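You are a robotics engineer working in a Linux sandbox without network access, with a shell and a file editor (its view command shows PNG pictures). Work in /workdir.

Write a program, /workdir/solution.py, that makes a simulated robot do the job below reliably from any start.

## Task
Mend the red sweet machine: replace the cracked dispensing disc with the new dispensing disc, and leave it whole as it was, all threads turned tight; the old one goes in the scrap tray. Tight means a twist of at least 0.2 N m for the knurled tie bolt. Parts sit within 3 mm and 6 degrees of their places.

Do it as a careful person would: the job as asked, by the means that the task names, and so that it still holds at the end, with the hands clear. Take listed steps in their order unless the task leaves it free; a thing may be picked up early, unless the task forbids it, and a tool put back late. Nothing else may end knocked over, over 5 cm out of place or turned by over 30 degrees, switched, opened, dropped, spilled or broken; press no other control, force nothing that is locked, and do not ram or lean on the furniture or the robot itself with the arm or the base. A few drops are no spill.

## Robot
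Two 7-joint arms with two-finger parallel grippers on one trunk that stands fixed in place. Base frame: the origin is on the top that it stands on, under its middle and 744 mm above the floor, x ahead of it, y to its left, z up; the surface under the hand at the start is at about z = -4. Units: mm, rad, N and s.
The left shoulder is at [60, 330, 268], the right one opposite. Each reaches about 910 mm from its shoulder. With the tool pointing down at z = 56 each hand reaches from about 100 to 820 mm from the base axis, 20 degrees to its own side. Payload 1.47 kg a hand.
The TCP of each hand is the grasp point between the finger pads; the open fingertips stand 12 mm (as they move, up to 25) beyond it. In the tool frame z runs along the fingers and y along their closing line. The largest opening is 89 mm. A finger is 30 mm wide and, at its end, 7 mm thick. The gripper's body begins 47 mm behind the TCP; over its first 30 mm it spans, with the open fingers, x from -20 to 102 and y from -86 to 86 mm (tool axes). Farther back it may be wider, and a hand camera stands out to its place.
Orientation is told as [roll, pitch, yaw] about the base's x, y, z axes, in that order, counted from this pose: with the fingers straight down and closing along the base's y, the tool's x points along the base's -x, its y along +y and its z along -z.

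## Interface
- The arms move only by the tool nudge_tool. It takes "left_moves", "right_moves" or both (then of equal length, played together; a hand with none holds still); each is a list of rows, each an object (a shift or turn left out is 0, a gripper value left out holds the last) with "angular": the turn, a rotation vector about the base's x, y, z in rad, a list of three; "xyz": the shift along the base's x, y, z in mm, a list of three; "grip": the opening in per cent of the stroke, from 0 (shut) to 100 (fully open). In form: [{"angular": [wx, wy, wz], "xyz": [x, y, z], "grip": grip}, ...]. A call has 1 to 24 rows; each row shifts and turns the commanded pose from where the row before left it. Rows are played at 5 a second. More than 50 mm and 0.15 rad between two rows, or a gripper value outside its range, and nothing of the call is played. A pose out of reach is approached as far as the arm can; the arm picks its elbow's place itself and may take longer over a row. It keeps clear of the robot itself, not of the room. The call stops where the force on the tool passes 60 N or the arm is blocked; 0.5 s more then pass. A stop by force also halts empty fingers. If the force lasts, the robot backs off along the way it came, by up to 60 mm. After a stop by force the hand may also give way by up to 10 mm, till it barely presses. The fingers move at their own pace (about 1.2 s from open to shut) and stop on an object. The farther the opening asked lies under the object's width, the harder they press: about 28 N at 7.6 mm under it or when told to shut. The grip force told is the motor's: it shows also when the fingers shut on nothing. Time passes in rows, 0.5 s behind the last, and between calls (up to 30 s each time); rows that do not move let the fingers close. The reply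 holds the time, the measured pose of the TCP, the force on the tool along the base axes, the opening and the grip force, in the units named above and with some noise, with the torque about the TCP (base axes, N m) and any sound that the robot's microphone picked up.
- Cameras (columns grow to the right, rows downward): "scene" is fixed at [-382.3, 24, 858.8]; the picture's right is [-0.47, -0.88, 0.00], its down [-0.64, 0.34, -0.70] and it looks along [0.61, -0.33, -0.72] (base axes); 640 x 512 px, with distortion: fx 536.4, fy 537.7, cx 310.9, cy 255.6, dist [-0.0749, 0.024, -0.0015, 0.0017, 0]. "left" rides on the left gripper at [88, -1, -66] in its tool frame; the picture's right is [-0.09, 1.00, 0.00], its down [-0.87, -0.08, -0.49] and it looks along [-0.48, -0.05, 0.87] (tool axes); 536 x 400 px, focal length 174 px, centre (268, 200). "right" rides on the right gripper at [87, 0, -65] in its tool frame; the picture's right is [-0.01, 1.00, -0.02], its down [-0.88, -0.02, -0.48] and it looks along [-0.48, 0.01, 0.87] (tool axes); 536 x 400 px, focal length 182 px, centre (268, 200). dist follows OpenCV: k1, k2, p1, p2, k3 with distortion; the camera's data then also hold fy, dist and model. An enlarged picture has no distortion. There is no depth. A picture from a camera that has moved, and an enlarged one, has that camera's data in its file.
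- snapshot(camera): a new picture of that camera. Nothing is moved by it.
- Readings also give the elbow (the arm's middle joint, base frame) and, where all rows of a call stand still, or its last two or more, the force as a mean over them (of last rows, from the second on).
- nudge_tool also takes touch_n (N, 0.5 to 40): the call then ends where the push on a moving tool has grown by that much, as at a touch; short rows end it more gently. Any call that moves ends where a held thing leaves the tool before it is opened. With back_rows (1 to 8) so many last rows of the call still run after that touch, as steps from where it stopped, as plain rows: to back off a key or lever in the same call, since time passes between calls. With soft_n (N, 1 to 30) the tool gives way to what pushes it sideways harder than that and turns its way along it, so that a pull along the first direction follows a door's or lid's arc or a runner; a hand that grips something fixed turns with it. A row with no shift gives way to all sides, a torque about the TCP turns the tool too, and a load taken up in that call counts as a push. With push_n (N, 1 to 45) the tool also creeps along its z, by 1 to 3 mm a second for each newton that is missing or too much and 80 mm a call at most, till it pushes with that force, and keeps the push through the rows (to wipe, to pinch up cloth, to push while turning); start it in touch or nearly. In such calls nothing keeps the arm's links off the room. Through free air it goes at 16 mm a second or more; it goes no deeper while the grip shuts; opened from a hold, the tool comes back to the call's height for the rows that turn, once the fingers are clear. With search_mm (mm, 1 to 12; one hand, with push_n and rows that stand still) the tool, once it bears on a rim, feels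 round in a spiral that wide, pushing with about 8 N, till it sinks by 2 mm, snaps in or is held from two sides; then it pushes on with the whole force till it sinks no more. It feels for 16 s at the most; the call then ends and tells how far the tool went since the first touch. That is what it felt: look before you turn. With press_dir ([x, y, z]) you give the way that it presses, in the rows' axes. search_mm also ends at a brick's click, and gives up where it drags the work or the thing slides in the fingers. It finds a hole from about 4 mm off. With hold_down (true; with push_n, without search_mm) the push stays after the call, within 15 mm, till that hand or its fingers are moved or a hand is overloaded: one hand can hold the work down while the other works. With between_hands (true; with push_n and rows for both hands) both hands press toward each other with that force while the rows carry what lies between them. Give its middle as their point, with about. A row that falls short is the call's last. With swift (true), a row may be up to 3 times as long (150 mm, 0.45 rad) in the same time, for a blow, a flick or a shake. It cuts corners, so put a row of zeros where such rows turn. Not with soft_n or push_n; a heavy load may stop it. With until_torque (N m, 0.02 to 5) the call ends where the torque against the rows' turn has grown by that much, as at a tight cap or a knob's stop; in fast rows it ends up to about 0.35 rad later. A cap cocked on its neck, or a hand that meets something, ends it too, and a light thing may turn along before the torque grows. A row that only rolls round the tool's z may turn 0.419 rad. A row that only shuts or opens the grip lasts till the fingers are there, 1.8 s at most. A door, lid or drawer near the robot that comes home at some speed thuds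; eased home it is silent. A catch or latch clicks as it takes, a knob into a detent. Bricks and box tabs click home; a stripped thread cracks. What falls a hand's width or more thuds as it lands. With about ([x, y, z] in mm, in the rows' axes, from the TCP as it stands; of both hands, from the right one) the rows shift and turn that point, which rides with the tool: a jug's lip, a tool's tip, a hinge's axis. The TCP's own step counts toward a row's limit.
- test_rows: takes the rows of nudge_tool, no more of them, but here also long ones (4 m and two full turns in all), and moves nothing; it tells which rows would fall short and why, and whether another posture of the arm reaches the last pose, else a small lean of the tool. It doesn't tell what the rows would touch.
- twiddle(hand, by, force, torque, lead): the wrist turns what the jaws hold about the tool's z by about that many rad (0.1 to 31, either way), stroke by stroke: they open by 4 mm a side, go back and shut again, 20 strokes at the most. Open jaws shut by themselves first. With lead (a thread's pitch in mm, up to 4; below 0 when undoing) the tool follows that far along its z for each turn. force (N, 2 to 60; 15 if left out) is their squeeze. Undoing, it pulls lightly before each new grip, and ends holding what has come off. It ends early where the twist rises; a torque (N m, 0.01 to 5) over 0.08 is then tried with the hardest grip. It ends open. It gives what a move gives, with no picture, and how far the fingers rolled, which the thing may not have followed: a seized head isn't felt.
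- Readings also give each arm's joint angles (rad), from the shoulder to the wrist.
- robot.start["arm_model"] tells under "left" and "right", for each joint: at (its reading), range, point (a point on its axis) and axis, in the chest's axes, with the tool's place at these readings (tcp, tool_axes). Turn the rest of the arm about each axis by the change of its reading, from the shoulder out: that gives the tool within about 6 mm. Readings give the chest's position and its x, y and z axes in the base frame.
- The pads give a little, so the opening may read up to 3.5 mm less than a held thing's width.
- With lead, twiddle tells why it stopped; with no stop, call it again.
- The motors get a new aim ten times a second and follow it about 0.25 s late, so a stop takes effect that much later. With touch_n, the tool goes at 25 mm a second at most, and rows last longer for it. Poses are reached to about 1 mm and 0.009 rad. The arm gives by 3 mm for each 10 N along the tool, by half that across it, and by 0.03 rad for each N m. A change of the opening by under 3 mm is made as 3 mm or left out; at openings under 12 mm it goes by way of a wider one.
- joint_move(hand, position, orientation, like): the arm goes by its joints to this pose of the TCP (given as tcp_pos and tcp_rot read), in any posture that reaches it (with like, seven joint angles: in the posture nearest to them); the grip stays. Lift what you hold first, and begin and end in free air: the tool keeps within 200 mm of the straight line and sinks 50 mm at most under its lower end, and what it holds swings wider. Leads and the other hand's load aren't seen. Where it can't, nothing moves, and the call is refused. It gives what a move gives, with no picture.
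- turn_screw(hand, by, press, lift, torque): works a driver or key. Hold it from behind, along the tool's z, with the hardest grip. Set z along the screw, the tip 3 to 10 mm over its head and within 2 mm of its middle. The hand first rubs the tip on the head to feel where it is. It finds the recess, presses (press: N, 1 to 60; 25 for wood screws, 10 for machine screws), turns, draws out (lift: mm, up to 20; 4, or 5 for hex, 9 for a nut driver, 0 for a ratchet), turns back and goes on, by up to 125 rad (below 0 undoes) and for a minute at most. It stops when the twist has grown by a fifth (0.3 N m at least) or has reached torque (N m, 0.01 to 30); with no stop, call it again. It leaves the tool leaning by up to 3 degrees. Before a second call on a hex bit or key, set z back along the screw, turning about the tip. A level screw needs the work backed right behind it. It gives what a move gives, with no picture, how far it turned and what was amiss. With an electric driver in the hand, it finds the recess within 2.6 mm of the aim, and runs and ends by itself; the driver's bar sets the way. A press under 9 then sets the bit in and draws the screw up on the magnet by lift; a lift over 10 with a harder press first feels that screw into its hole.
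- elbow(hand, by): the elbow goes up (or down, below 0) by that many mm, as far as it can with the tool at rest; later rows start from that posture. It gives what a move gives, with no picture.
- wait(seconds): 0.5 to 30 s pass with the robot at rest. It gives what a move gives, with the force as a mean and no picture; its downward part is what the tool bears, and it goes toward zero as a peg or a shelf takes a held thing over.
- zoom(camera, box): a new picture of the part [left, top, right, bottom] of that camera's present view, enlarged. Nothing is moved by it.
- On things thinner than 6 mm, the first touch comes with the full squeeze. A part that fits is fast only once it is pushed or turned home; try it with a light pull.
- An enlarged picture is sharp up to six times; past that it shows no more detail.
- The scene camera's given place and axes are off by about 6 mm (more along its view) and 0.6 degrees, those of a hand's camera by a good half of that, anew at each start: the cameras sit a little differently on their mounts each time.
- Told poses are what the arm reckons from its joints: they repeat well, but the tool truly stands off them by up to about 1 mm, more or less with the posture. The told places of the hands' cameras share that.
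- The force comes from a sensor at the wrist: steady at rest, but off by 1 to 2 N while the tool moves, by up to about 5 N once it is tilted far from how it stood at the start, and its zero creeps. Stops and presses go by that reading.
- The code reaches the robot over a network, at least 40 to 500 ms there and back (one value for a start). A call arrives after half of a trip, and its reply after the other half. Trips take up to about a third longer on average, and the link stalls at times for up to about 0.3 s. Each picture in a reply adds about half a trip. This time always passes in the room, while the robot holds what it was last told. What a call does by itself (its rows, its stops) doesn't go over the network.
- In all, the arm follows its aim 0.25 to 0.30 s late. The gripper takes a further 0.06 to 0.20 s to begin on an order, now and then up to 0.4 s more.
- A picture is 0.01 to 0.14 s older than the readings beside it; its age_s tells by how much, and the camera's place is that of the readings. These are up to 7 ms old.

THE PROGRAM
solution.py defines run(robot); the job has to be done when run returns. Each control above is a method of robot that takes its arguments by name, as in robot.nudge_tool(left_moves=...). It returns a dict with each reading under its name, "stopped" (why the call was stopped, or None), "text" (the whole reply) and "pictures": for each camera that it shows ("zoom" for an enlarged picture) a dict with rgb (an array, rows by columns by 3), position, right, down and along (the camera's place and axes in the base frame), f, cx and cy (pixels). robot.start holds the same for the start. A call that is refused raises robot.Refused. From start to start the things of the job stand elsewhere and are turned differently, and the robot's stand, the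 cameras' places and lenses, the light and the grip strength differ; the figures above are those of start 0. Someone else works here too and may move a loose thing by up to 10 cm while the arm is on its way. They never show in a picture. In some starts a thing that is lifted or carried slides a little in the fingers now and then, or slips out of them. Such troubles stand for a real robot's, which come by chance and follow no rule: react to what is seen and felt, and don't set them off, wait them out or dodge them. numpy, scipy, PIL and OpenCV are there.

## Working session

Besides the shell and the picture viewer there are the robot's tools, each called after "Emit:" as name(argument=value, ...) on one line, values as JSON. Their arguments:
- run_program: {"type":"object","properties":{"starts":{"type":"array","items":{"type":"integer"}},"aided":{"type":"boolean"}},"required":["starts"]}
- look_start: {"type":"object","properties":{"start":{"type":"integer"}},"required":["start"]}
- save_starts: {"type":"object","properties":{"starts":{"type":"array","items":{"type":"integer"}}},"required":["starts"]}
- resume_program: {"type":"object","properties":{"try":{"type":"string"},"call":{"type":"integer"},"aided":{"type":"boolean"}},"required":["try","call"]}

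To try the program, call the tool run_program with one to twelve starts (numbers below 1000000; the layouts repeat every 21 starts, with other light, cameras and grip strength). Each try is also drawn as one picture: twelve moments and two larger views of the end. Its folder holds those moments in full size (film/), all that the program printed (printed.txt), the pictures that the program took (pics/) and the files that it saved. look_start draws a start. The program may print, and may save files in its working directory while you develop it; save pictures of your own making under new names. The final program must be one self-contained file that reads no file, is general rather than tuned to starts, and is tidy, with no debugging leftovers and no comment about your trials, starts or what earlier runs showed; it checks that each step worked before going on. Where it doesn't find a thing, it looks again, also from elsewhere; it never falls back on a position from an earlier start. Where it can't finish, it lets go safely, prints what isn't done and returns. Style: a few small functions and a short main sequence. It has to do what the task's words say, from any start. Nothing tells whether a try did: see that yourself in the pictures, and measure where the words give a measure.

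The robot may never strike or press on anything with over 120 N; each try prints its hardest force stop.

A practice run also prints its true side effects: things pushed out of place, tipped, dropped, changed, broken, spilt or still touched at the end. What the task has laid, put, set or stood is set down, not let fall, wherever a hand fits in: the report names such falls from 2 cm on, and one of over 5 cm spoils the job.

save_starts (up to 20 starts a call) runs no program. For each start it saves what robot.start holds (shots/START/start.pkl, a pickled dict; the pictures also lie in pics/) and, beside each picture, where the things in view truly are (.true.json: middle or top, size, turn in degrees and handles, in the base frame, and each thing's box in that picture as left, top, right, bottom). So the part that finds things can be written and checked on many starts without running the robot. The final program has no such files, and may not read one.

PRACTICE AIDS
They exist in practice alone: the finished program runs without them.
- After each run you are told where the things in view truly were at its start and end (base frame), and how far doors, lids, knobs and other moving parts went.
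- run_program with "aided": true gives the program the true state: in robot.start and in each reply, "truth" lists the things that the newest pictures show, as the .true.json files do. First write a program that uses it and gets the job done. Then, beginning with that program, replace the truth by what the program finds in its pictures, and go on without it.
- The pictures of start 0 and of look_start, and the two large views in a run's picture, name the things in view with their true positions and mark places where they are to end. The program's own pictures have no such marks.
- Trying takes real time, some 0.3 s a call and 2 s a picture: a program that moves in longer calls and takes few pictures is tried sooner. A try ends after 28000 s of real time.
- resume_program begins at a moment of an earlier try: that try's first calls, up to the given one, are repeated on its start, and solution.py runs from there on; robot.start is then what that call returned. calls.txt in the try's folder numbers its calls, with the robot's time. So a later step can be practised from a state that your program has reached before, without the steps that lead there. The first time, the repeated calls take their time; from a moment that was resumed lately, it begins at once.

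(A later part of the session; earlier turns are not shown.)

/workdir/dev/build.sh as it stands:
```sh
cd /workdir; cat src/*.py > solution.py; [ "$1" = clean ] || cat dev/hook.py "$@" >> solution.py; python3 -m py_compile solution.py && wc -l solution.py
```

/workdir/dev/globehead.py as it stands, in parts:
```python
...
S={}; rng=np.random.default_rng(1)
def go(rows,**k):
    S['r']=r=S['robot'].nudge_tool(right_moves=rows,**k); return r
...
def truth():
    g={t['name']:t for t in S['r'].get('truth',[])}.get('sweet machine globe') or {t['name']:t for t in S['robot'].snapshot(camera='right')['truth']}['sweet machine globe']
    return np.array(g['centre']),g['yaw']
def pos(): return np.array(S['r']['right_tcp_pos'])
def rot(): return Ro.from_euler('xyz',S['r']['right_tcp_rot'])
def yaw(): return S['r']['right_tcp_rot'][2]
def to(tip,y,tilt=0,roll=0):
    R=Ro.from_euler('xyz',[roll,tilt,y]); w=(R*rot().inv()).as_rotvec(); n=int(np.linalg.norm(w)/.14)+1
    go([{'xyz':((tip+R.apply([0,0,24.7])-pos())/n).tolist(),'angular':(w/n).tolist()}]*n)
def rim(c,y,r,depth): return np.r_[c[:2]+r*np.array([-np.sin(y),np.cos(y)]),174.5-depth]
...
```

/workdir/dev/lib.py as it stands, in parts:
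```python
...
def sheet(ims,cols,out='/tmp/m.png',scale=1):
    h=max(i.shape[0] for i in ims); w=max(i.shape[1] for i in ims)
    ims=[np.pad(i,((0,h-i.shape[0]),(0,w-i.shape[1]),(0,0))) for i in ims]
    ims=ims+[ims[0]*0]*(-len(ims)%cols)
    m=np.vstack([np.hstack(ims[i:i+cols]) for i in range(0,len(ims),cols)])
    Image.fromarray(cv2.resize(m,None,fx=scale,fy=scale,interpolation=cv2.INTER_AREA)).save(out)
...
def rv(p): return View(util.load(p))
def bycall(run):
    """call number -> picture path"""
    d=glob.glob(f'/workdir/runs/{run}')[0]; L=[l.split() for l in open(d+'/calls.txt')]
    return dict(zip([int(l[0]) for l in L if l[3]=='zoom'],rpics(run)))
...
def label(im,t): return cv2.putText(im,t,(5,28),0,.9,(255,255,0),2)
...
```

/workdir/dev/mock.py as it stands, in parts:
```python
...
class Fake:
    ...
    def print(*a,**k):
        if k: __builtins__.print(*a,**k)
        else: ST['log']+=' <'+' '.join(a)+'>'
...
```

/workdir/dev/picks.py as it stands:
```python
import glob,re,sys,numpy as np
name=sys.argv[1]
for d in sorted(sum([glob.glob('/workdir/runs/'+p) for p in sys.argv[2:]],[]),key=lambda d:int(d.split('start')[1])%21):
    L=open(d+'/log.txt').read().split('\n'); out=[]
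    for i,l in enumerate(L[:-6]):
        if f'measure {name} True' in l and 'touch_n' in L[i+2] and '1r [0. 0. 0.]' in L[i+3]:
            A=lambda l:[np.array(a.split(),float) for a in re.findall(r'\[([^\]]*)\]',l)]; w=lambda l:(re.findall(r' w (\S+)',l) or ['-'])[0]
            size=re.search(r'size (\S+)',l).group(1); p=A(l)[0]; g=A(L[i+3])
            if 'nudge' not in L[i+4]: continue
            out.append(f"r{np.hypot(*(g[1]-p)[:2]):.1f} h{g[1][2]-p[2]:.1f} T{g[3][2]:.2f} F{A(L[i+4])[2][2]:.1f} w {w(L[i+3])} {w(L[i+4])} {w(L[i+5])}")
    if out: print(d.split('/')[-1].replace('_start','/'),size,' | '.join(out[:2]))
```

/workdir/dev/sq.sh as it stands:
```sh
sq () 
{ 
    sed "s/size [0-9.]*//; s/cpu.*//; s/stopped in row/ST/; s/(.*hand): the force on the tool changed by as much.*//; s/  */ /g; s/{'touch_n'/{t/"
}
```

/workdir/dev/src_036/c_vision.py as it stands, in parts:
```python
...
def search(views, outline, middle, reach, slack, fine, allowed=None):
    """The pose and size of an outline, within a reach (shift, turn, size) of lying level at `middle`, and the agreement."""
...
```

```bash
cd /workdir; source dev/sq.sh; grep -l "close on the globe" runs/*/printed.txt; for f in $(grep -l "close on the globe" runs/*/log.txt); do echo $f; grep -B4 -A30 "close on the globe" $f | grep -v "joint\|dev" | sq | cut -c1-170 | head -12; done; awk '$1>95 && $1<330 {printf "%s:%s:%s ", $1,$2,substr($4,1,1)}' runs/037_start164/calls.txt | fold -w 220; python3 dev/picks.py globe '03[056]_*' 2>&1 | cut -c1-140
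```

```text
runs/015_start0/printed.txt
runs/015_start5/printed.txt
runs/028_start107/printed.txt
runs/037_start164/printed.txt
runs/015_start0/log.txt
653 945.9 measure globe True score 0.36 [ 499.54 -414.93 -0.4 ] yaw -45.0 moved [-6.37 6.72 3.83] err [-2.46 6.07 3.31] true yaw -134.0 tilt 0 z [-4.0, 75.0] 
654 947.9 . nudge r 3r [ -6.5 7.2 -89.2] -0.00 > [ 532.5 -380.5 115.1] F [ 0. -0.1 0.1] T [ 0.02 -0.01 0. ] w 24.0 
655 949.8 . nudge r 6r [ 0.4 -1.1 -22.2] -0.00 {t: 4} > [ 533. -382.1 92.7] F [0.1 0.1 0. ] T [-0.01 0.02 0. ] w 24.0 
656 951.3 . nudge r 1r [0. 0. 0.] 0.00 > [ 533. -382.1 92.7] F [0.1 0.1 0. ] T [0. 0.02 0. ] w 0.0 
656 951.3 PRINT Trying again: the fingers did not close on the globe.
657 952.6 . nudge r 1r [0. 0. 0.] 0.00 > [ 533. -382.1 92.6] F [0.1 0.2 0. ] T [-0.02 0.01 0. ] w 24.0 
658 954.1 . nudge r 4r [ 0. 0. 45.] 0.00 > [ 532.8 -382.1 136.9] F [-0.1 0.1 -0.3] T [ 0. 0. -0.01] w 24.0 
660 958.6 measure globe False score 0.04 [ 499.54 -414.93 -0.4 ] yaw -45.0 moved [0. 0. 0.] err [71.54 29.07 3.31] true yaw -134.0 tilt 0 z [-4.0, 75.0] 
660 958.6 PRINT Trying again: the globe is not where it should be.
661 960.0 . nudge r 1r [0. 0. 0.] 0.00 > [ 533.2 -381.3 208. ] F [-0.1 0.3 -0.2] T [-0.04 -0.02 -0.01] w 24.0 
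665 963.8 measure globe True score 0.34 [ 425.69 -438.22 1.82] yaw -45.0 moved [-1.35 -4.08 3.07] err [-2.31 5.78 5.53] true yaw -134.0 tilt 0 z [-4.0, 75.0] 
665 963.8 find_again globe None score 0.34 [ 425.69 -438.22 1.82] yaw -45.0 moved [-73.86 -23.29 2.22] err [-2.31 5.78 5.53] true yaw -134.0 tilt 0 z [-4.0, 75.0] 
runs/015_start5/log.txt
344 632.5 measure globe True score 0.31 [227.8 557.46 2.93] yaw 90.0 moved [ 1.67 -0.3 0.08] err [1.8 1.46 6.89] true yaw 17.0 tilt 0 z [-5.0, 74.0] 
345 634.8 . nudge l 3r [ 2.1 -0.4 -92.9] 0.00 > [275.8 557.4 119. ] F [ 0.5 1. -0.2] T [-0.14 0.07 0. ] w 24.0 
346 636.8 . nudge l 6r [ -0.5 0.1 -22.4] 0.00 {t: 4} > [275.2 557.2 96.9] F [ 0.4 1.2 -0.1] T [-0.17 0.06 0. ] w 24.0 
347 638.5 . nudge l 1r [0. 0. 0.] 0.00 > [275.2 557.2 97.6] F [-0.2 1.5 2.3] T [-0.18 0.08 0.01] w 0.0 
347 638.5 PRINT Trying again: the fingers did not close on the globe.
348 640.1 . nudge l 1r [0. 0. 0.] 0.00 > [275.2 557.3 96.6] F [ 0.6 1.1 -0.1] T [-0.16 0.09 0. ] w 24.0 
349 641.9 . nudge l 4r [ 0. 0. 45.] 0.00 > [275. 557. 141.8] F [ 0.8 1. -0.3] T [-0.15 0.11 0. ] w 24.0 
351 647.0 measure globe True score 0.30 [227.85 559.33 2.77] yaw 90.0 moved [ 0.05 1.87 -0.16] err [1.85 1.33 6.73] true yaw 15.0 tilt 0 z [-5.0, 74.0] 
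352 649.3 . nudge l 3r [ 0.2 2.3 -93.5] 0.00 > [275.3 560.1 117.8] F [ 0.7 1.2 -0.3] T [-0.18 0.11 0. ] w 24.0 
353 651.4 . nudge l 6r [ 0.1 -0.8 -21.3] 0.00 {t: 4} > [275.6 558.9 96.4] F [0.6 1. 0.1] T [-0.16 0.09 0.01] w 24.0 
354 652.8 . nudge l 1r [0. 0. 0.] 0.00 > [275.7 559.2 97.7] F [0.2 0.9 2.3] T [-0.17 0.09 -0.01] w 0.0 
354 652.8 PRINT Trying again: the fingers did not close on the globe.
runs/028_start107/log.txt
144 317.5 measure globe True score 0.24 [ 416.22 -196.52 46.09] yaw 0.1 moved [0.4 3.68 4.26] err [-12.78 255.48 27.75] true yaw -131.0 tilt 90 z [-20.0, 141.0] 
145 319.6 . nudge r 3r [ -0.3 3.2 -89.6] -0.00 > [ 461.9 -170.3 167.9] F [-0.3 0. 0.5] T [ 0.01 -0.05 -0.01] w 23.9 
146 321.4 . nudge r 6r [ 0.2 0.4 -21.5] -0.00 {t: 4} > [ 461.6 -170.2 146.7] F [-0.2 0.3 0.7] T [-0.04 -0.03 0. ] w 23.9 
147 322.9 . nudge r 1r [0. 0. 0.] 0.00 > [ 461.6 -170.1 146.5] F [-0.1 0.1 0.6] T [-0.02 -0.01 0. ] w 0.0 
147 322.9 PRINT Trying again: the fingers did not close on the globe.
148 324.3 . nudge r 1r [0. 0. 0.] 0.00 > [ 461.6 -170.1 146.5] F [-0.2 0.2 0.6] T [-0.02 -0.04 -0.01] w 23.9 
149 325.6 . nudge r 3r [ 0. 0. 40.] 0.00 > [ 461.6 -169.7 186.7] F [-0.3 0.2 0.2] T [-0.02 -0.05 0. ] w 23.9 
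149 325.6 ===== take_off globe
161 360.6 study globe wide 0.26 close 0.18 tilt 0 (np.False_, False) err [-11.37 250.2 18.35] true yaw -131.0 tilt 90 z [-20.0, 141.0]
169 389.6 measure globe True score 0.25 [ 415.58 -199.98 41.76] yaw 0.1 moved [-2.05 1.83 5.07] err [-13.42 252.02 23.43] true yaw -131.0 tilt 90 z [-20.0, 141.0] 
169 389.6 find_again globe None score 0.25 [ 415.58 -199.98 41.76] yaw 0.1 moved [-0.65 -3.46 -4.32] err [-13.42 252.02 23.43] true yaw -131.0 tilt 90 z [-20.0, 141.0] 
171 395.5 measure globe True score 0.24 [ 416.07 -196.67 45.59] yaw 0.1 moved [0.49 3.3 3.83] err [-12.93 255.33 27.26] true yaw -131.0 tilt 90 z [-20.0, 141.0] 
96:196.7:j 97:196.8:z 98:198.4:n 99:200.3:n 100:201.7:n 101:202.7:n 102:205.3:n 103:207.1:j 104:209.6:j 105:211.0:n 106:215.2:n 107:216.4:n 108:217.8:n 109:217.9:z 110:221.8:j 111:221.9:z 112:223.6:n 113:225.4:n 114:226.
8:n 115:227.8:n 116:230.0:n 117:232.2:j 118:233.5:n 119:237.6:n 120:238.9:n 121:240.3:n 122:240.4:z 123:245.9:j 124:245.9:z 125:248.0:n 126:249.8:n 127:251.2:n 128:252.1:n 129:254.3:n 130:256.4:j 131:257.6:n 132:261.8:n 
133:263.0:n 134:264.4:n 135:264.5:z 136:268.0:j 137:268.1:z 138:273.3:j 139:273.4:z 140:275.1:n 141:276.9:n 142:278.4:n 143:279.2:n 144:281.4:n 145:282.8:j 146:284.8:j 147:286.0:n 148:290.3:n 149:291.5:n 150:293.1:n 151:
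293.1:z 152:297.5:j 153:298.9:j 154:299.0:z 155:300.7:n 156:302.5:n 157:303.9:n 158:304.8:n 159:307.0:n 160:312.0:j 161:315.5:j 162:316.7:n 163:320.9:n 164:322.1:n 165:323.6:n 166:323.7:z 167:326.3:j 168:328.1:j 169:330.
0:j 170:330.1:z 171:332.7:j 172:332.8:z 173:339.2:j 174:339.3:z 175:341.2:n 176:343.0:n 177:344.4:n 178:345.2:n 179:347.4:n 180:349.7:j 181:351.1:n 182:355.3:n 183:356.6:n 184:358.0:n 185:358.1:z 186:359.8:j 187:362.1:j 
188:362.2:z 189:369.0:j 190:369.1:z 191:370.8:n 192:372.6:n 193:373.8:n 194:374.8:n 195:377.0:n 196:379.1:j 197:379.2:z 198:380.9:n 199:381.7:n 200:386.1:n 201:387.4:n 202:389.6:n 203:389.6:z 204:396.0:j 205:396.1:z 206:
398.0:n 207:399.8:n 208:401.2:n 209:402.1:n 210:404.3:n 211:405.2:j 212:405.3:z 213:407.8:n 214:408.6:n 215:413.2:n 216:414.5:n 217:416.7:n 218:416.8:z 219:420.2:j 220:421.7:j 221:423.4:j 222:423.5:z 223:425.5:n 224:427.
3:n 225:428.7:n 226:429.5:n 227:431.8:n 228:437.3:j 229:439.0:j 230:441.5:j 231:441.6:z 232:443.6:n 233:444.4:n 234:447.8:n 235:449.0:n 236:450.4:n 237:450.5:z 238:454.5:j 239:455.9:j 240:458.3:j 241:458.4:z 242:460.1:n 
243:462.0:n 244:463.2:n 245:464.0:n 246:466.2:n 247:469.0:j 248:470.1:j 249:471.6:j 250:471.7:z 251:474.3:n 252:475.1:n 253:480.8:n 254:482.0:n 255:484.2:n 256:484.3:z 257:491.6:j 258:491.6:z 259:493.7:n 260:495.5:n 261:
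496.9:n 262:498.2:n 263:499.4:n 264:502.7:j 265:502.8:z 266:506.2:j 267:506.3:z 268:511.5:j 269:511.6:z 270:527.8:j 271:527.9:z 272:532.1:j 273:532.2:z 274:534.7:j 275:534.8:z 276:543.1:j 277:543.2:z 278:550.1:j 279:550.
2:z 280:553.0:n 281:554.8:n 282:556.5:n 283:557.3:n 284:559.6:n 285:560.9:j 286:562.5:j 287:562.6:z 288:564.8:n 289:565.6:n 290:568.9:n 291:570.1:n 292:571.5:n 293:571.6:z 294:576.6:j 295:576.7:z 296:578.4:n 297:580.2:n 
298:581.4:n 299:582.2:n 300:584.5:n 301:586.4:j 302:586.5:z 303:588.4:n 304:589.2:n 305:591.9:n 306:593.1:n 307:594.5:n 308:594.6:z 309:599.4:j 310:599.5:z 311:601.2:n 312:603.0:n 313:604.2:n 314:605.0:n 315:607.6:n 316:
611.8:j 317:613.8:j 318:613.9:z 319:615.9:n 320:616.8:n 321:622.2:n 322:627.6:n 323:630.9:n 324:632.1:n 325:633.7:n 326:633.8:z 327:637.3:j 328:637.4:z 329:638.8:n 030/126 0.945 r48.8 h94.5 T0.00 F-0.7 w 4.3 4.3 4.3 | r49.4 h94.3 T-0.04 F-0.5 w 4.3 4.3 4.3
036/147 0.944 r48.7 h94.1 T0.00 F-1.8 w 3.7 3.7 3.7 | r48.5 h94.2 T0.02 F-1.6 w 4.8 4.8 4.8
030/127 1.037 r52.9 h101.5 T-0.01 F-0.6 w 4.9 4.9 4.9 | r54.1 h100.8 T0.00 F-1.2 w 4.9 4.9 4.9
036/148 1.038 r53.8 h100.5 T0.02 F-1.4 w 5.2 5.2 5.2 | r53.2 h100.2 T0.05 F-1.3 w 5.2 5.2 5.2
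035/106 1.040 r53.4 h100.9 T0.01 F-0.2 w 4.4 4.4 4.4 | r53.2 h101.6 T-0.01 F-0.2 w 2.9 2.9 2.9
036/149 1.030 r53.4 h101.2 T0.02 F-0.5 w 4.1 4.1 4.1 | r53.0 h100.3 T0.02 F-1.5 w 4.4 4.4 4.4
030/128 1.029 r52.6 h100.4 T-0.02 F-0.7 w 3.2 3.2 3.2 | r52.9 h99.4 T0.02 F-1.1 w 3.2 3.2 3.2
036/150 1.003 r51.7 h98.4 T0.00 F-1.0 w 5.2 5.2 5.2 | r51.5 h98.4 T0.01 F-1.4 w 4.4 4.4 4.4
030/129 1.003 r51.8 h98.4 T-0.02 F-1.2 w 4.3 4.3 4.3 | r52.4 h98.2 T0.00 F-1.1 w 4.8 4.8 4.8
030/130 0.957 r49.2 h94.8 T-0.01 F-1.1 w 4.9 4.9 4.9 | r49.4 h95.0 T0.00 F-0.7 w 4.2 4.2 4.2
036/151 0.964 r50.0 h95.3 T-0.01 F-0.4 w 4.0 4.0 4.0 | r49.8 h95.2 T0.01 F-0.4 w 4.5 4.5 4.5
035/25 0.958 r49.7 h94.9 T0.00 F-0.6 w 4.8 4.8 4.8 | r50.1 h95.2 T0.00 F-1.0 w 3.8 3.8 3.8
030/131 0.944 r49.1 h94.2 T0.00 F-0.3 w 4.8 4.8 4.8 | r48.9 h94.3 T-0.01 F-0.4 w 4.8 4.8 4.8
036/152 0.945 r48.6 h94.8 T0.02 F-1.9 w 4.3 4.3 4.3 | r48.8 h95.5 T0.03 F-3.0 w 4.0 4.0 4.0
036/153 0.969 r49.6 h95.8 T0.01 F-2.3 w 4.8 4.8 4.8 | r50.0 h95.8 T0.00 F-1.7 w 4.8 4.8 4.8
030/132 0.961 r49.5 h94.5 T0.05 F-0.9 w 4.0 4.0 4.0 | r50.0 h95.4 T0.00 F-0.9 w 3.6 3.6 3.6
036/154 1.004 r52.5 h99.6 T0.02 F-1.0 w 4.9 4.9 4.5 | r51.2 h99.1 T0.01 F-1.2 w 4.9 4.9 4.9
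030/133 1.002 r52.1 h97.9 T0.04 F-1.8 w 5.2 5.2 5.2 | r51.1 h98.2 T-0.02 F-1.6 w 4.8 4.8 4.8
030/134 1.026 r53.6 h100.1 T0.01 F-1.2 w 4.4 4.4 4.4 | r52.4 h100.0 T-0.02 F-1.6 w 5.1 5.1 5.1
036/155 1.027 r53.0 h99.9 T0.03 F-0.7 w 3.6 3.6 3.6 | r52.8 h100.1 T-0.03 F-1.0 w 4.4 4.4 4.4
030/135 1.019 r52.9 h99.5 T0.00 F-0.8 w 4.5 4.5 4.5 | r51.9 h99.7 T-0.01 F-0.9 w 3.5 3.5 3.5
036/156 1.019 r52.5 h99.4 T0.03 F-0.9 w 4.1 4.1 4.1 | r53.0 h100.1 T-0.01 F-0.2 w 4.4 4.4 4.1
030/136 0.999 r52.0 h97.7 T0.02 F-1.3 w 3.6 3.6 3.6 | r51.9 h98.5 T-0.01 F-1.1 w 4.0 4.0 4.0
030/137 1.021 r52.4 h99.9 T0.02 F-0.9 w 3.2 3.2 3.2 | r53.1 h100.6 T0.01 F-0.9 w 4.4 4.4 4.4
035/138 1.034 r53.6 h101.6 T0.04 F-0.9 w 4.3 4.3 4.3 | r53.6 h100.5 T0.03 F-0.8 w 4.7 4.7 4.7
035/139 1.007 r52.1 h98.4 T0.02 F-0.7 w 4.9 4.9 0.0 | r52.3 h100.2 T0.01 F-1.8 w 4.9 4.9 4.9
035/140 1.050 r53.9 h102.8 T-0.04 F-1.6 w 3.2 3.2 3.2 | r54.4 h102.5 T-0.02 F-1.2 w 3.6 3.6 3.6
035/141 0.985 r50.9 h97.2 T-0.01 F-0.7 w 4.3 4.3 4.3 | r50.1 h97.0 T-0.03 F-1.3 w 4.1 4.1 4.1
035/142 0.992 r51.1 h97.4 T-0.02 F-1.5 w 4.4 4.4 4.4 | r50.8 h97.2 T0.02 F-1.4 w 3.1 3.1 3.1
035/143 0.966 r49.5 h96.4 T-0.02 F-0.6 w 4.5 4.5 4.5 | r50.7 h96.0 T-0.01 F-1.2 w 4.8 4.8 4.8
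035/144 0.967 r49.7 h95.6 T0.00 F-2.3 w 4.9 4.9 4.9 | r49.2 h95.7 T0.02 F-2.5 w 4.9 4.9 4.9
035/145 0.964 r49.9 h95.4 T-0.01 F-0.6 w 4.6 4.6 4.6
035/40 0.974 r50.1 h96.0 T-0.01 F-1.2 w 4.4 4.4 4.4 | r50.5 h95.7 T0.00 F-0.8 w 4.7 4.7 4.7
036/166 0.967 r50.2 h96.1 T0.01 F-0.6 w 4.8 4.8 4.8 | r50.7 h95.7 T0.00 F0.0 w 4.8 4.8 4.8
036/145 0.968 r50.3 h96.4 T0.00 F-0.8 w 4.9 4.9 4.9 | r49.8 h95.6 T0.00 F-0.7 w 4.2 4.2 4.2
035/146 0.969 r50.6 h96.0 T-0.01 F-0.7 w 4.8 4.8 4.8 | r49.8 h95.8 T0.00 F-0.9 w 3.6 3.6 3.6
```

```bash
cd /workdir; cat >> dev/globehead.py <<'E'
def sweep(calls,depth=(7,10),tilt=0,roll=0,twist=0,shut=0,r=48.7):
    bad=0; W=[]; Fs=[]
    for _ in range(calls):
        c,g0=truth(); S.setdefault('c0',c)
        for _ in range(4):
            if c[2]<S['c0'][2]+1.5: break
            go([{'grip':27}]); to(rim(c,yaw(),r,7),yaw()); go([{'grip':0}]); go([{'xyz':[0,0,8]}]*2); c=truth()[0]
            col=np.array({t['name']:t for t in S['r']['truth']}['globe collar']['centre'])
            go([{'xyz':[*(col-c)[:2],0]}]); go([{'xyz':[0,0,-2]}]*12,touch_n=3); go([{'grip':27}]); c,g0=truth()
        p,R0,y,rows=pos(),rot(),yaw()-twist,[]
        for k in range(8):
            y=np.clip(y+rng.uniform(-.1,.1),.75,1.45); R=Ro.from_euler('xyz',[roll,tilt,y+twist])
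            q=rim(c,y,r+rng.uniform(-.5,.5),rng.uniform(*depth)-14*abs(np.sin(tilt)))+R.apply([0,0,24.7]); w=(R*R0.inv()).as_rotvec()
            if np.linalg.norm(w)>.145: w*=.145/np.linalg.norm(w); R=Ro.from_rotvec(w)*R0
            rows+=[{'grip':14},{'xyz':(q-p).tolist(),'angular':w.tolist()},{'grip':shut}]; p,R0=q,R
        R=go(rows); stop=''.join(re.findall(r'at \d+ N',R['stopped'] or '')); W.append(R['right_grip_width']); Fs.append(np.linalg.norm(R['right_force'])); a=(np.degrees(yaw())-g0)%360; z=pos()[2]
        go([{'grip':16}]); c1,g1=truth()
        if stop or c1[2]>c[2]+1.5 or W[-1]>6.2: bad+=1; print(f"a{a:.0f} z{z:.1f} w{W[-1]} d{c1-c}/{g1-g0:.0f} {stop}")
    print('variant',depth,tilt,roll,twist,'bad',bad,'of',8*calls,'w',np.percentile(W,[0,50,100]),'F',np.percentile(Fs,[50,100]))
E
cat dev/globehead.py > solution.py; cat >> solution.py <<'E'
def test(robot):
    go([{'grip':27}]); sweep(80)
E
```

```text
(no output)
```

Emit:
resume_program(try="037_start167", call=118, aided=true)

```text
start 167: the program ran to its end; ended at 1232 s after 161 calls; force stops 0; side effects: none; picture: runs/042_start167/film.png
truly, at the start (base frame, mm): sweet machine body middle [421.0, -130.0, 45.0], turned 108.0 degrees; new dispensing disc middle [401.0, 27.0, 4.0], turned -138.0 degrees; brush plate middle [413.0, -133.0, 96.0], turned 108.0 degrees; globe collar middle [413.0, -133.0, 87.0], turned 108.0 degrees; sweet machine globe middle [413.0, -133.0, 135.0], turned 108.0 degrees; sweet machine lid middle [413.0, -133.0, 187.0], turned 108.0 degrees; knurled tie bolt middle [413.0, -133.0, 154.0], turned 108.0 degrees; cracked dispensing disc middle [413.0, -133.0, 85.0], turned 108.0 degrees; gum scrap top [262.0, 149.0, -6.0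], turned 88.0 degrees; scrap tray middle [262.0, 149.0, 5.0], turned 88.0 degrees; bolt stand middle [518.0, 227.0, 24.0], turned 142.0 degrees
truly, at the end (base frame, mm): sweet machine body middle [420.0, -134.0, 45.0], turned 109.0 degrees; new dispensing disc middle [401.0, 27.0, 4.0], turned -138.0 degrees; brush plate middle [412.0, -137.0, 96.0], turned 109.0 degrees; globe collar middle [414.0, -136.0, 87.0], turned 109.0 degrees; sweet machine globe middle [415.0, -136.0, 135.0], turned 160.0 degrees; sweet machine lid middle [219.0, -59.0, 9.0], turned 155.0 degrees; knurled tie bolt middle [545.0, -285.0, -1.0], turned -77.0 degrees; cracked dispensing disc middle [412.0, -137.0, 85.0], turned 109.0 degrees; gum scrap top [262.0, 149.0, -6.0], turned 88.0 degrees; scrap tray middle [262.0, 149.0, 5.0], turned 88.0 degrees; bolt stand middle [518.0, 227.0, 24.0], turned 142.0 degrees
variant (7, 10) 0 0 0 bad 0 of 640 w [3.2 4.8 5.3] F [2.74 8.28]
```

```bash
cd /workdir; bash dev/build.sh clean; cmp solution.py dev/solution_037.py; awk '$1>175 {printf "%s:%s%s ", $1,int($2),substr($4,1,1)}' runs/037_start157/calls.txt | fold -w 220; cat > /tmp/a.py <<'E'
import sys; sys.path.insert(0,'/workdir/dev')
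from lib import *
P=bycall('037_start157'); K=[k for k in P if k>190]
print(K)
sheet([label(cv2.resize(rv(P[k]).rgb,(268,200)),str(k)) for k in K[:48]],6)
E
python3 /tmp/a.py
```

```text
1331 solution.py
176:351n 177:352n 178:355n 179:358j 180:358z 181:360n 182:360n 183:365n 184:367n 185:368n 186:368z 187:374j 188:376j 189:378j 190:378z 191:380n 192:381n 193:383n 194:384n 195:386n 196:392j 197:393n 198:394j 199:395z 200:
397j 201:397z 202:400j 203:403j 204:403z 205:413j 206:415j 207:416j 208:416z 209:418j 210:418z 211:421j 212:423j 213:426j 214:426z 215:431j 216:432j 217:432z 218:437j 219:438j 220:441j 221:444j 222:446n 223:447j 224:449n
 225:453j 226:455j 227:455z 228:459j 229:460j 230:461z 231:464j 232:466j 233:466z 234:477j 235:478j 236:479z 237:481j 238:485j 239:485z 240:486j 241:486z 242:491j 243:493j 244:493z 245:500j 246:502j 247:505j 248:506n 249
:508j 250:513j 251:515j 252:518j 253:519n 254:524n 255:525n 256:526n 257:528n 258:541n 259:543n 260:545j 261:549j 262:555n 263:557n 264:558n 265:560n 266:563j 267:563z 268:565n 269:567j 270:569j 271:569z 272:575j 273:575
z 274:579j 275:579z 276:591j 277:591z 278:596j 279:596z 280:599j 281:599z 282:604j 283:604z 284:607j 285:607z 286:609n 287:611n 288:612n 289:613n 290:615n 291:617n 292:620j 293:623j 294:623z 295:626j 296:627z 297:632j 29
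8:632z 299:642j 300:642z 301:644j 302:644z 303:649j 304:649z 305:655j 306:655z 307:659j 308:662j 309:665j 310:667j 311:668z 312:669j 313:669z 314:672j 315:672z 316:679j 317:679z 318:682j 319:682z 320:685j 321:685z 322:68
8j 323:688z 324:694j 325:697j 326:699j 327:702j 328:702z 329:703n 330:705n 331:707n 332:708n 333:710n 334:714j 335:715j 336:716z 337:718n 338:718n 339:720n 340:721n 341:722n 342:723n 343:724n 344:725n 345:726n 346:727n 3
47:728n 348:730n 349:730n 350:731n 351:733n 352:734n 353:734n 354:736n 355:737n 356:737n 357:739n 358:740n 359:741n 360:742n 361:743n 362:744n 363:745n 364:746n 365:747n 366:748n 367:749n 368:750n 369:751n 370:752n 371:7
53n 372:755n 373:755n 374:756n 375:758n 376:758n 377:759n 378:761n 379:762n 380:763n 381:764n 382:765n 383:766n 384:767n 385:768n 386:769n 387:772j 388:774j 389:776n 390:780n 391:781n 392:783n [199, 201, 204, 208, 210, 214, 217, 227, 230, 233, 236, 239, 241, 244, 267, 271, 273, 275, 277, 279, 281, 283, 285, 294, 296, 298, 300, 302, 304, 306, 311, 313, 315, 317, 319, 321, 323, 328, 336]
```

View /tmp/m.png

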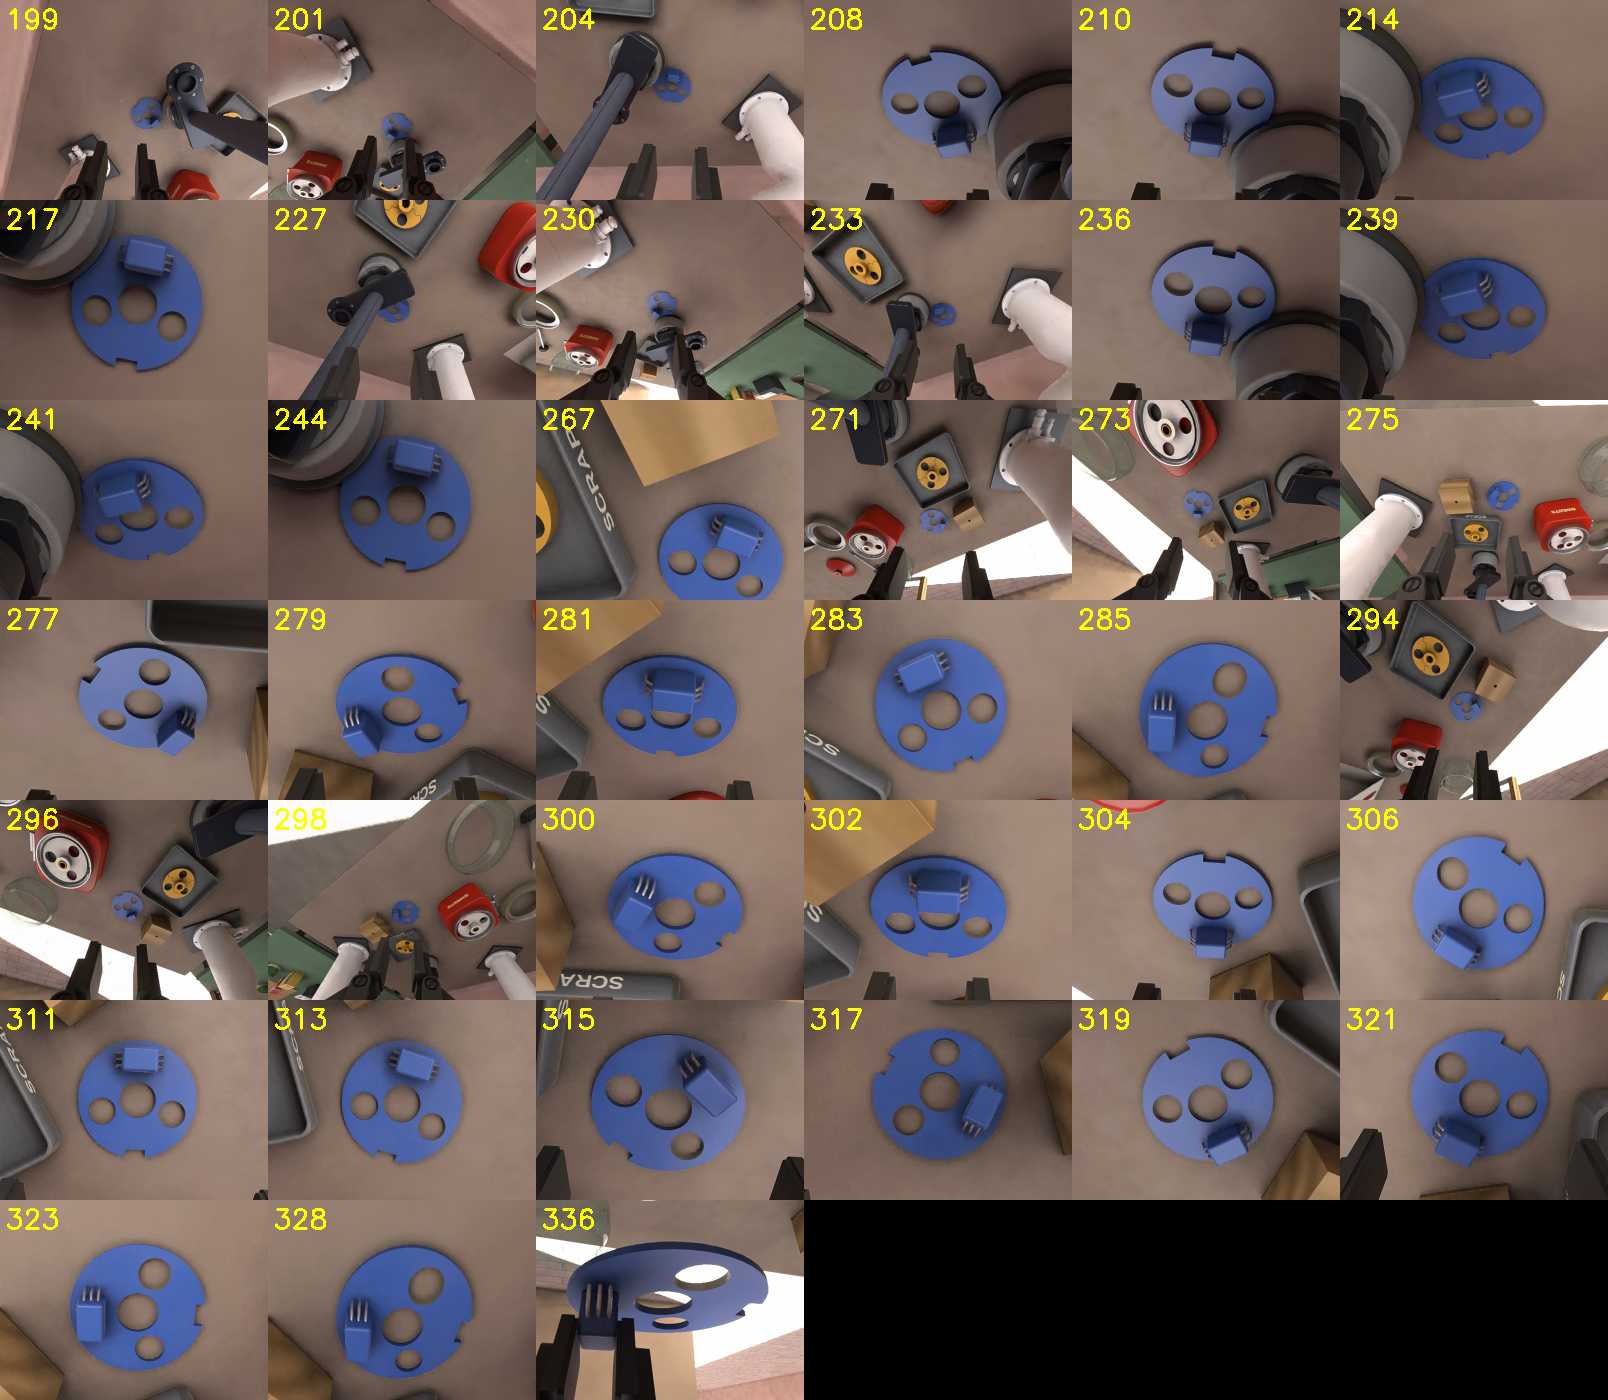

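```bash
cd /workdir; grep -H "does not go into" runs/0[23]*/printed.txt | cut -c6-100 | sed 's/.printed.txt//' | tail -20; python3 - <<'E'
import glob,re,collections
C=collections.defaultdict(list)
for f in sorted(glob.glob('/workdir/runs/03[056]_*/log.txt')+glob.glob('/workdir/runs/028_*/log.txt')):
    cur=None
    for l in open(f):
        m=re.match(r' *\d+ +\S+ held (.*?) None',l)
        if m: cur=m.group(1); n=0
        elif cur and re.search(r'1r \[0\. +0\. +3\.\]',l): n+=1
        elif cur and (' measure ' in l or 'PRINT' in l): C[cur].append((n,f.split('/')[-2])); cur=None
for k,v in C.items(): print(k,len(v),[(n,r.replace('_start','/')) for n,r in v if n])
E
cat > /tmp/a.py <<'E'
import sys; sys.path.insert(0,'/workdir/dev')
from lib import *
P=bycall('037_start157'); K=[k for k in P if 130<k<191]+[294,336]
sheet([label(cv2.resize(rv(P[k]).rgb,(400,300)),str(k)) for k in K[-12:]],4)
E
python3 /tmp/a.py
```

```text
024_start17:Trying again: the brush plate does not go into its seat.
024_start17:Trying again: the brush plate does not go into its seat.
024_start17:Trying again: the brush plate does not go into its seat.
024_start17:Trying again: the brush plate does not go into its seat.
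024_start17:Trying again: the brush plate does not go into its seat.
024_start17:Trying again: the brush plate does not go into its seat.
024_start19:Trying again: the collar does not go into its seat.
036_start151:Mishap: the lid does not go into its seat.
036_start166:Mishap: the tie bolt does not go into its seat.
037_start157:Mishap: the brush plate does not go into its seat.
new disc 40 [(2, '028/108'), (4, '030/129'), (2, '035/139'), (4, '035/141'), (5, '035/142'), (1, '035/143'), (1, '036/151'), (7, '036/154')]
brush plate 40 [(1, '035/139'), (2, '036/147')]
collar 38 [(1, '035/25'), (2, '036/145')]
globe 38 [(2, '028/111'), (1, '036/153')]
lid 39 [(16, '036/151')]
tie bolt 38 [(2, '028/111'), (4, '030/131'), (1, '030/132'), (1, '030/135'), (1, '035/139'), (5, '035/144'), (16, '036/166')]
```

View /tmp/m.png

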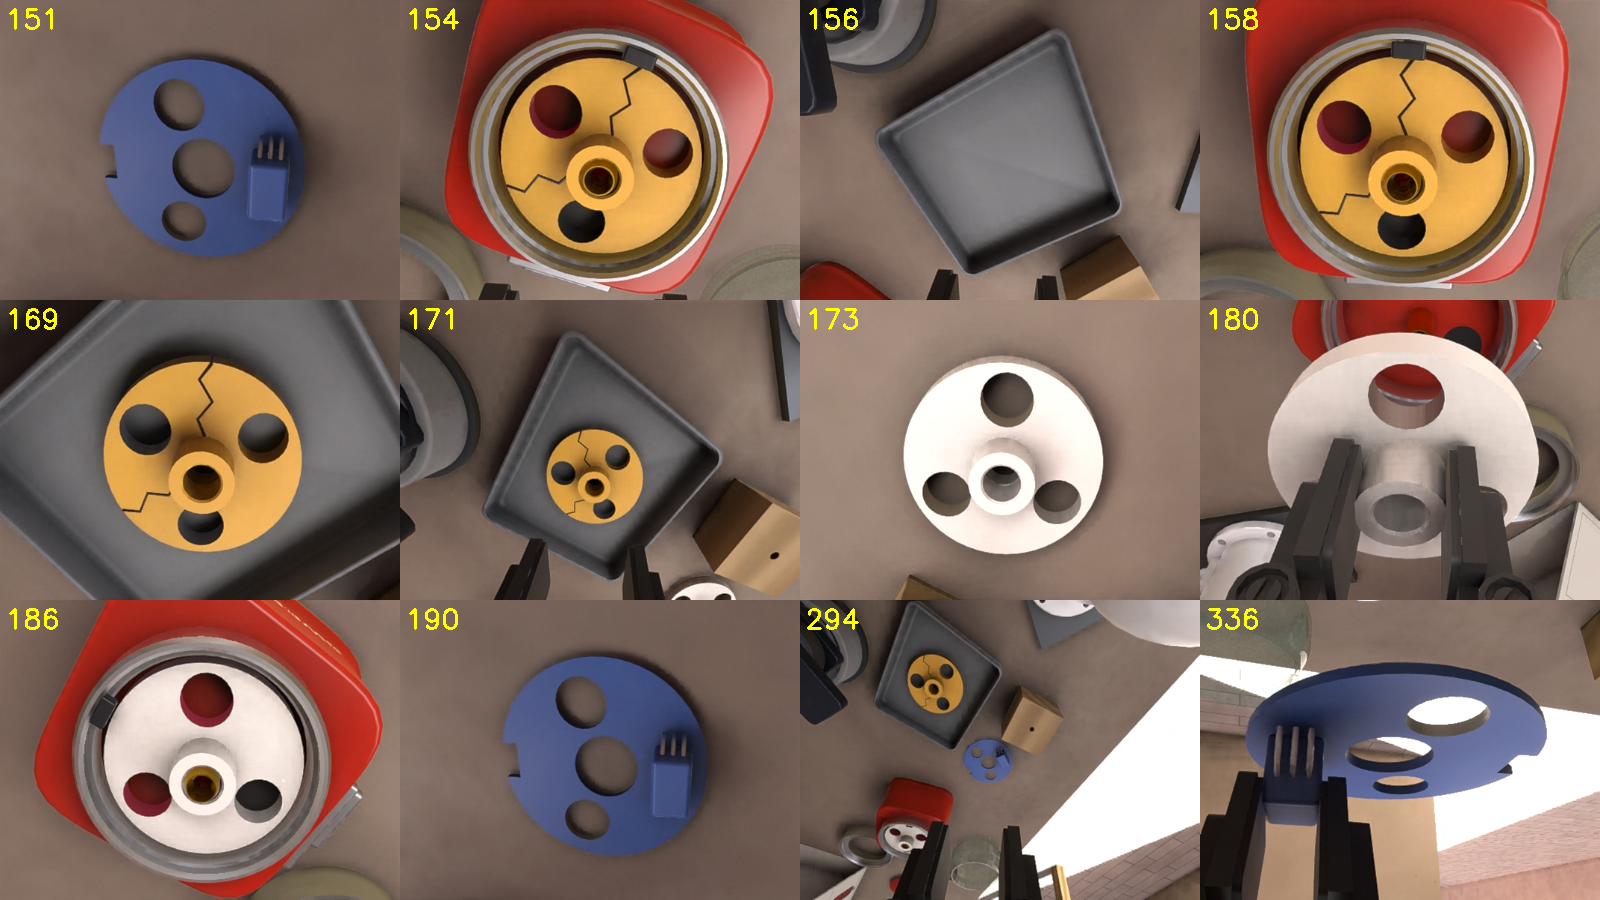

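```bash
cd /workdir; source dev/sq.sh; for r in 036_start154 035_start142; do grep -A12 "===== scrap" runs/$r/log.txt | sq | grep -v "joint\|dev\|tray" | cut -c1-150; grep -A32 "held new disc" runs/$r/log.txt | sq | grep "held\|{t\|measure new" | cut -c1-150; done
```

```text
182 353.4 ===== scrap cracked disc
186 361.9 measure cracked disc True score 0.65 [217.39 183.38 82.96] yaw 6.1 moved [0.29 0.02 0.21] 
187 364.0 . nudge l 3r [ 0.5 -0.6 -93. ] 0.00 > [218. 179.2 147.2] F [ 0. -0.1 0. ] T [0. 0. 0.] w 37.4 
188 365.9 . nudge l 6r [ -0.2 0.5 -21. ] -0.01 {t: 4} > [218. 179.2 126.5] F [-0.2 0. 0.1] T [-0.02 -0.03 -0.01] w 37.4 
189 367.3 . nudge l 1r [0. 0. 0.] 0.00 > [217.9 179.3 126.3] F [-0.1 0. 0.3] T [-0.01 -0.02 -0.01] w 25.2 
190 368.2 . nudge l 1r [ 0. 0. 10.] 0.00 > [218. 179.6 136.6] F [ 0.1 -0.3 -0.6] T [ 0.02 0.01 -0.01] w 25.2 
191 370.5 . nudge l 8r [ -0.1 -0.3 104.7] 0.00 > [218.3 180.3 241.6] F [-0.2 -0.2 -0.5] T [ 0.01 -0.03 -0.02] w 25.2 
193 373.9 . nudge l 3r [ 0.3 0.1 -69.6] -0.00 > [ 217.4 -117.4 91.5] F [-0.1 -0.3 -0.1] T [ 0.02 -0.03 -0.01] w 25.2 
194 378.1 . nudge l 24r [ 0. 0. -70.3] 0.00 {t: 3} > [ 217.6 -118. 46.6] F [-0.1 -0.1 0.8] T [ 0. -0.04 0. ] w 25.2 ST 18 
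229 442.6 held new disc None score 0.58 [-0.03 -0.13 -0.01] [0.23] 
232 447.8 . nudge l 21r [ 0. 0. -41.3] 0.00 {t: 3} > [221.3 183.5 149.5] F [-0.2 -0.5 -0.9] T [-0.02 -0.02 0. ] w 23.4 ST 9 
235 451.4 . nudge l 16r [ 0. 0. -31.] 0.00 {t: 3} > [221.2 183.7 147.3] F [-0.2 -0.7 -0.8] T [ 0.03 -0.01 -0.02] w 23.4 ST 5 
238 455.0 . nudge l 15r [ 0. 0. -29.] 0.00 {t: 3} > [221.7 183. 143.1] F [-0.2 -0.5 -1.1] T [-0.01 0.04 -0.01] w 23.4 ST 6 
241 457.8 . nudge l 12r [ 0. 0. -23.6] 0.00 {t: 3} > [221.8 183.8 145.1] F [-2.7 -4.6 -0.3] T [-0.15 0.1 0.02] w 23.4 ST 2 
244 461.4 . nudge l 14r [ 0. 0. -26.1] 0.00 {t: 3} > [221.3 183.7 142.3] F [-0.3 -0.9 -1. ] T [ 0. -0.03 -0.01] w 23.4 ST 6 
247 465.1 . nudge l 12r [ 0. 0. -22.9] 0.00 {t: 3} > [221.9 183.3 135.7] F [-1.9 -1.9 -1.6] T [-0.01 0.07 -0.01] w 23.4 ST 7 
250 467.9 . nudge l 9r [ 0. 0. -16.9] 0.00 {t: 3} > [221.2 183.7 138. ] F [-2.5 -5.8 -1.7] T [-0.11 0.07 0. ] w 23.4 ST 2 
253 472.4 . nudge l 11r [ 0. 0. -20.1] 0.00 {t: 3} > [221.8 183.2 126.6] F [-0.1 -0.2 0.1] T [ 0.03 0. -0.01] w 23.4 ST 11 
256 475.1 measure new disc True score 0.61 [217.78 183.38 82.68] yaw 126.7 moved [ 0.47 0.17 -0.2 ] 
260 482.4 . nudge l 6r [ -0.7 -0.1 -22.1] -0.00 {t: 4} > [ 366. -161.3 43.4] F [ 0. -0.2 -0.2] T [ 0.03 -0.01 0. ] w 30.1 
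160 312.9 ===== scrap cracked disc
165 325.2 measure cracked disc True score 0.63 [ 155.24 -122.08 74.92] yaw -45.3 moved [-0.11 0.18 -0.01] 
166 327.0 . nudge r 3r [ -0.5 0.2 -92.6] 0.01 > [ 158.1 -121.6 140.4] F [-0.5 -0.2 -0.2] T [ 0. -0.06 0. ] w 37.7 
167 328.8 . nudge r 6r [ 0.8 0.5 -22.5] -0.00 {t: 4} > [ 158.8 -120.6 117.2] F [-0.3 0. 0. ] T [-0.01 -0.04 0.01] w 37.7 
168 330.2 . nudge r 1r [0. 0. 0.] 0.00 > [ 159.1 -120.8 117.3] F [-1.5 -2.2 1.3] T [-0.03 -0.05 0.03] w 23.1 
169 331.1 . nudge r 1r [ 0. 0. 10.] 0.00 > [ 159.1 -120.7 127.7] F [-0.3 -0.9 -0.9] T [-0.08 0. 0.02] w 23.1 
170 333.3 . nudge r 8r [ 0. -0.1 104.6] 0.00 > [ 159.3 -120.4 232.5] F [-0.3 0. -0.8] T [ 0. -0.03 0. ] w 23.1 
188 362.3 held new disc None score 0.50 [ 0.6 -0.79 0.89] [0.18] 
191 367.5 . nudge r 21r [ 0. 0. -41.1] 0.00 {t: 3} > [ 155.8 -114. 147. ] F [ 1.4 -1.6 -0.6] T [-0.11 -0.08 0.04] w 24.7 ST 6 
194 370.9 . nudge r 19r [ 0. 0. -37.6] 0.00 {t: 3} > [ 157. -114.1 142.9] F [-0.3 0.1 -1. ] T [-0.02 -0.04 0.04] w 24.7 ST 5 
197 374.3 . nudge r 17r [ 0. 0. -32.7] 0.00 {t: 3} > [ 156.8 -114.4 140.8] F [ 0.3 -0.2 -1. ] T [-0.05 -0.03 0.03] w 24.7 ST 5 
200 377.3 . nudge r 16r [ 0. 0. -30.2] 0.00 {t: 3} > [ 157.6 -113.4 140.3] F [-0.4 -2. -0.7] T [-0.13 0.01 0.01] w 24.7 ST 4 
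203 380.4 . nudge r 15r [ 0. 0. -29.9] 0.00 {t: 3} > [ 156.2 -112.2 139.8] F [-0.2 -0.4 -0.9] T [-0.03 -0.02 0.03] w 24.7 ST 4 
206 385.3 . nudge r 15r [ 0. 0. -30.] 0.00 {t: 3} > [ 157.3 -113.6 121.5] F [-0.4 0.7 -1. ] T [-0.05 0. 0.02] w 24.7 ST 13 
209 387.9 measure new disc True score 0.63 [ 155.8 -121.67 75.57] yaw 76.0 moved [ 0.71 0.4 -0.22] 
214 397.3 . nudge r 6r [ -1. -0.1 -23.1] -0.00 {t: 4} > [ 572.6 -426.4 32.3] F [-0.4 0.1 -0.1] T [-0.03 -0.05 0. ] w 29.1 
```

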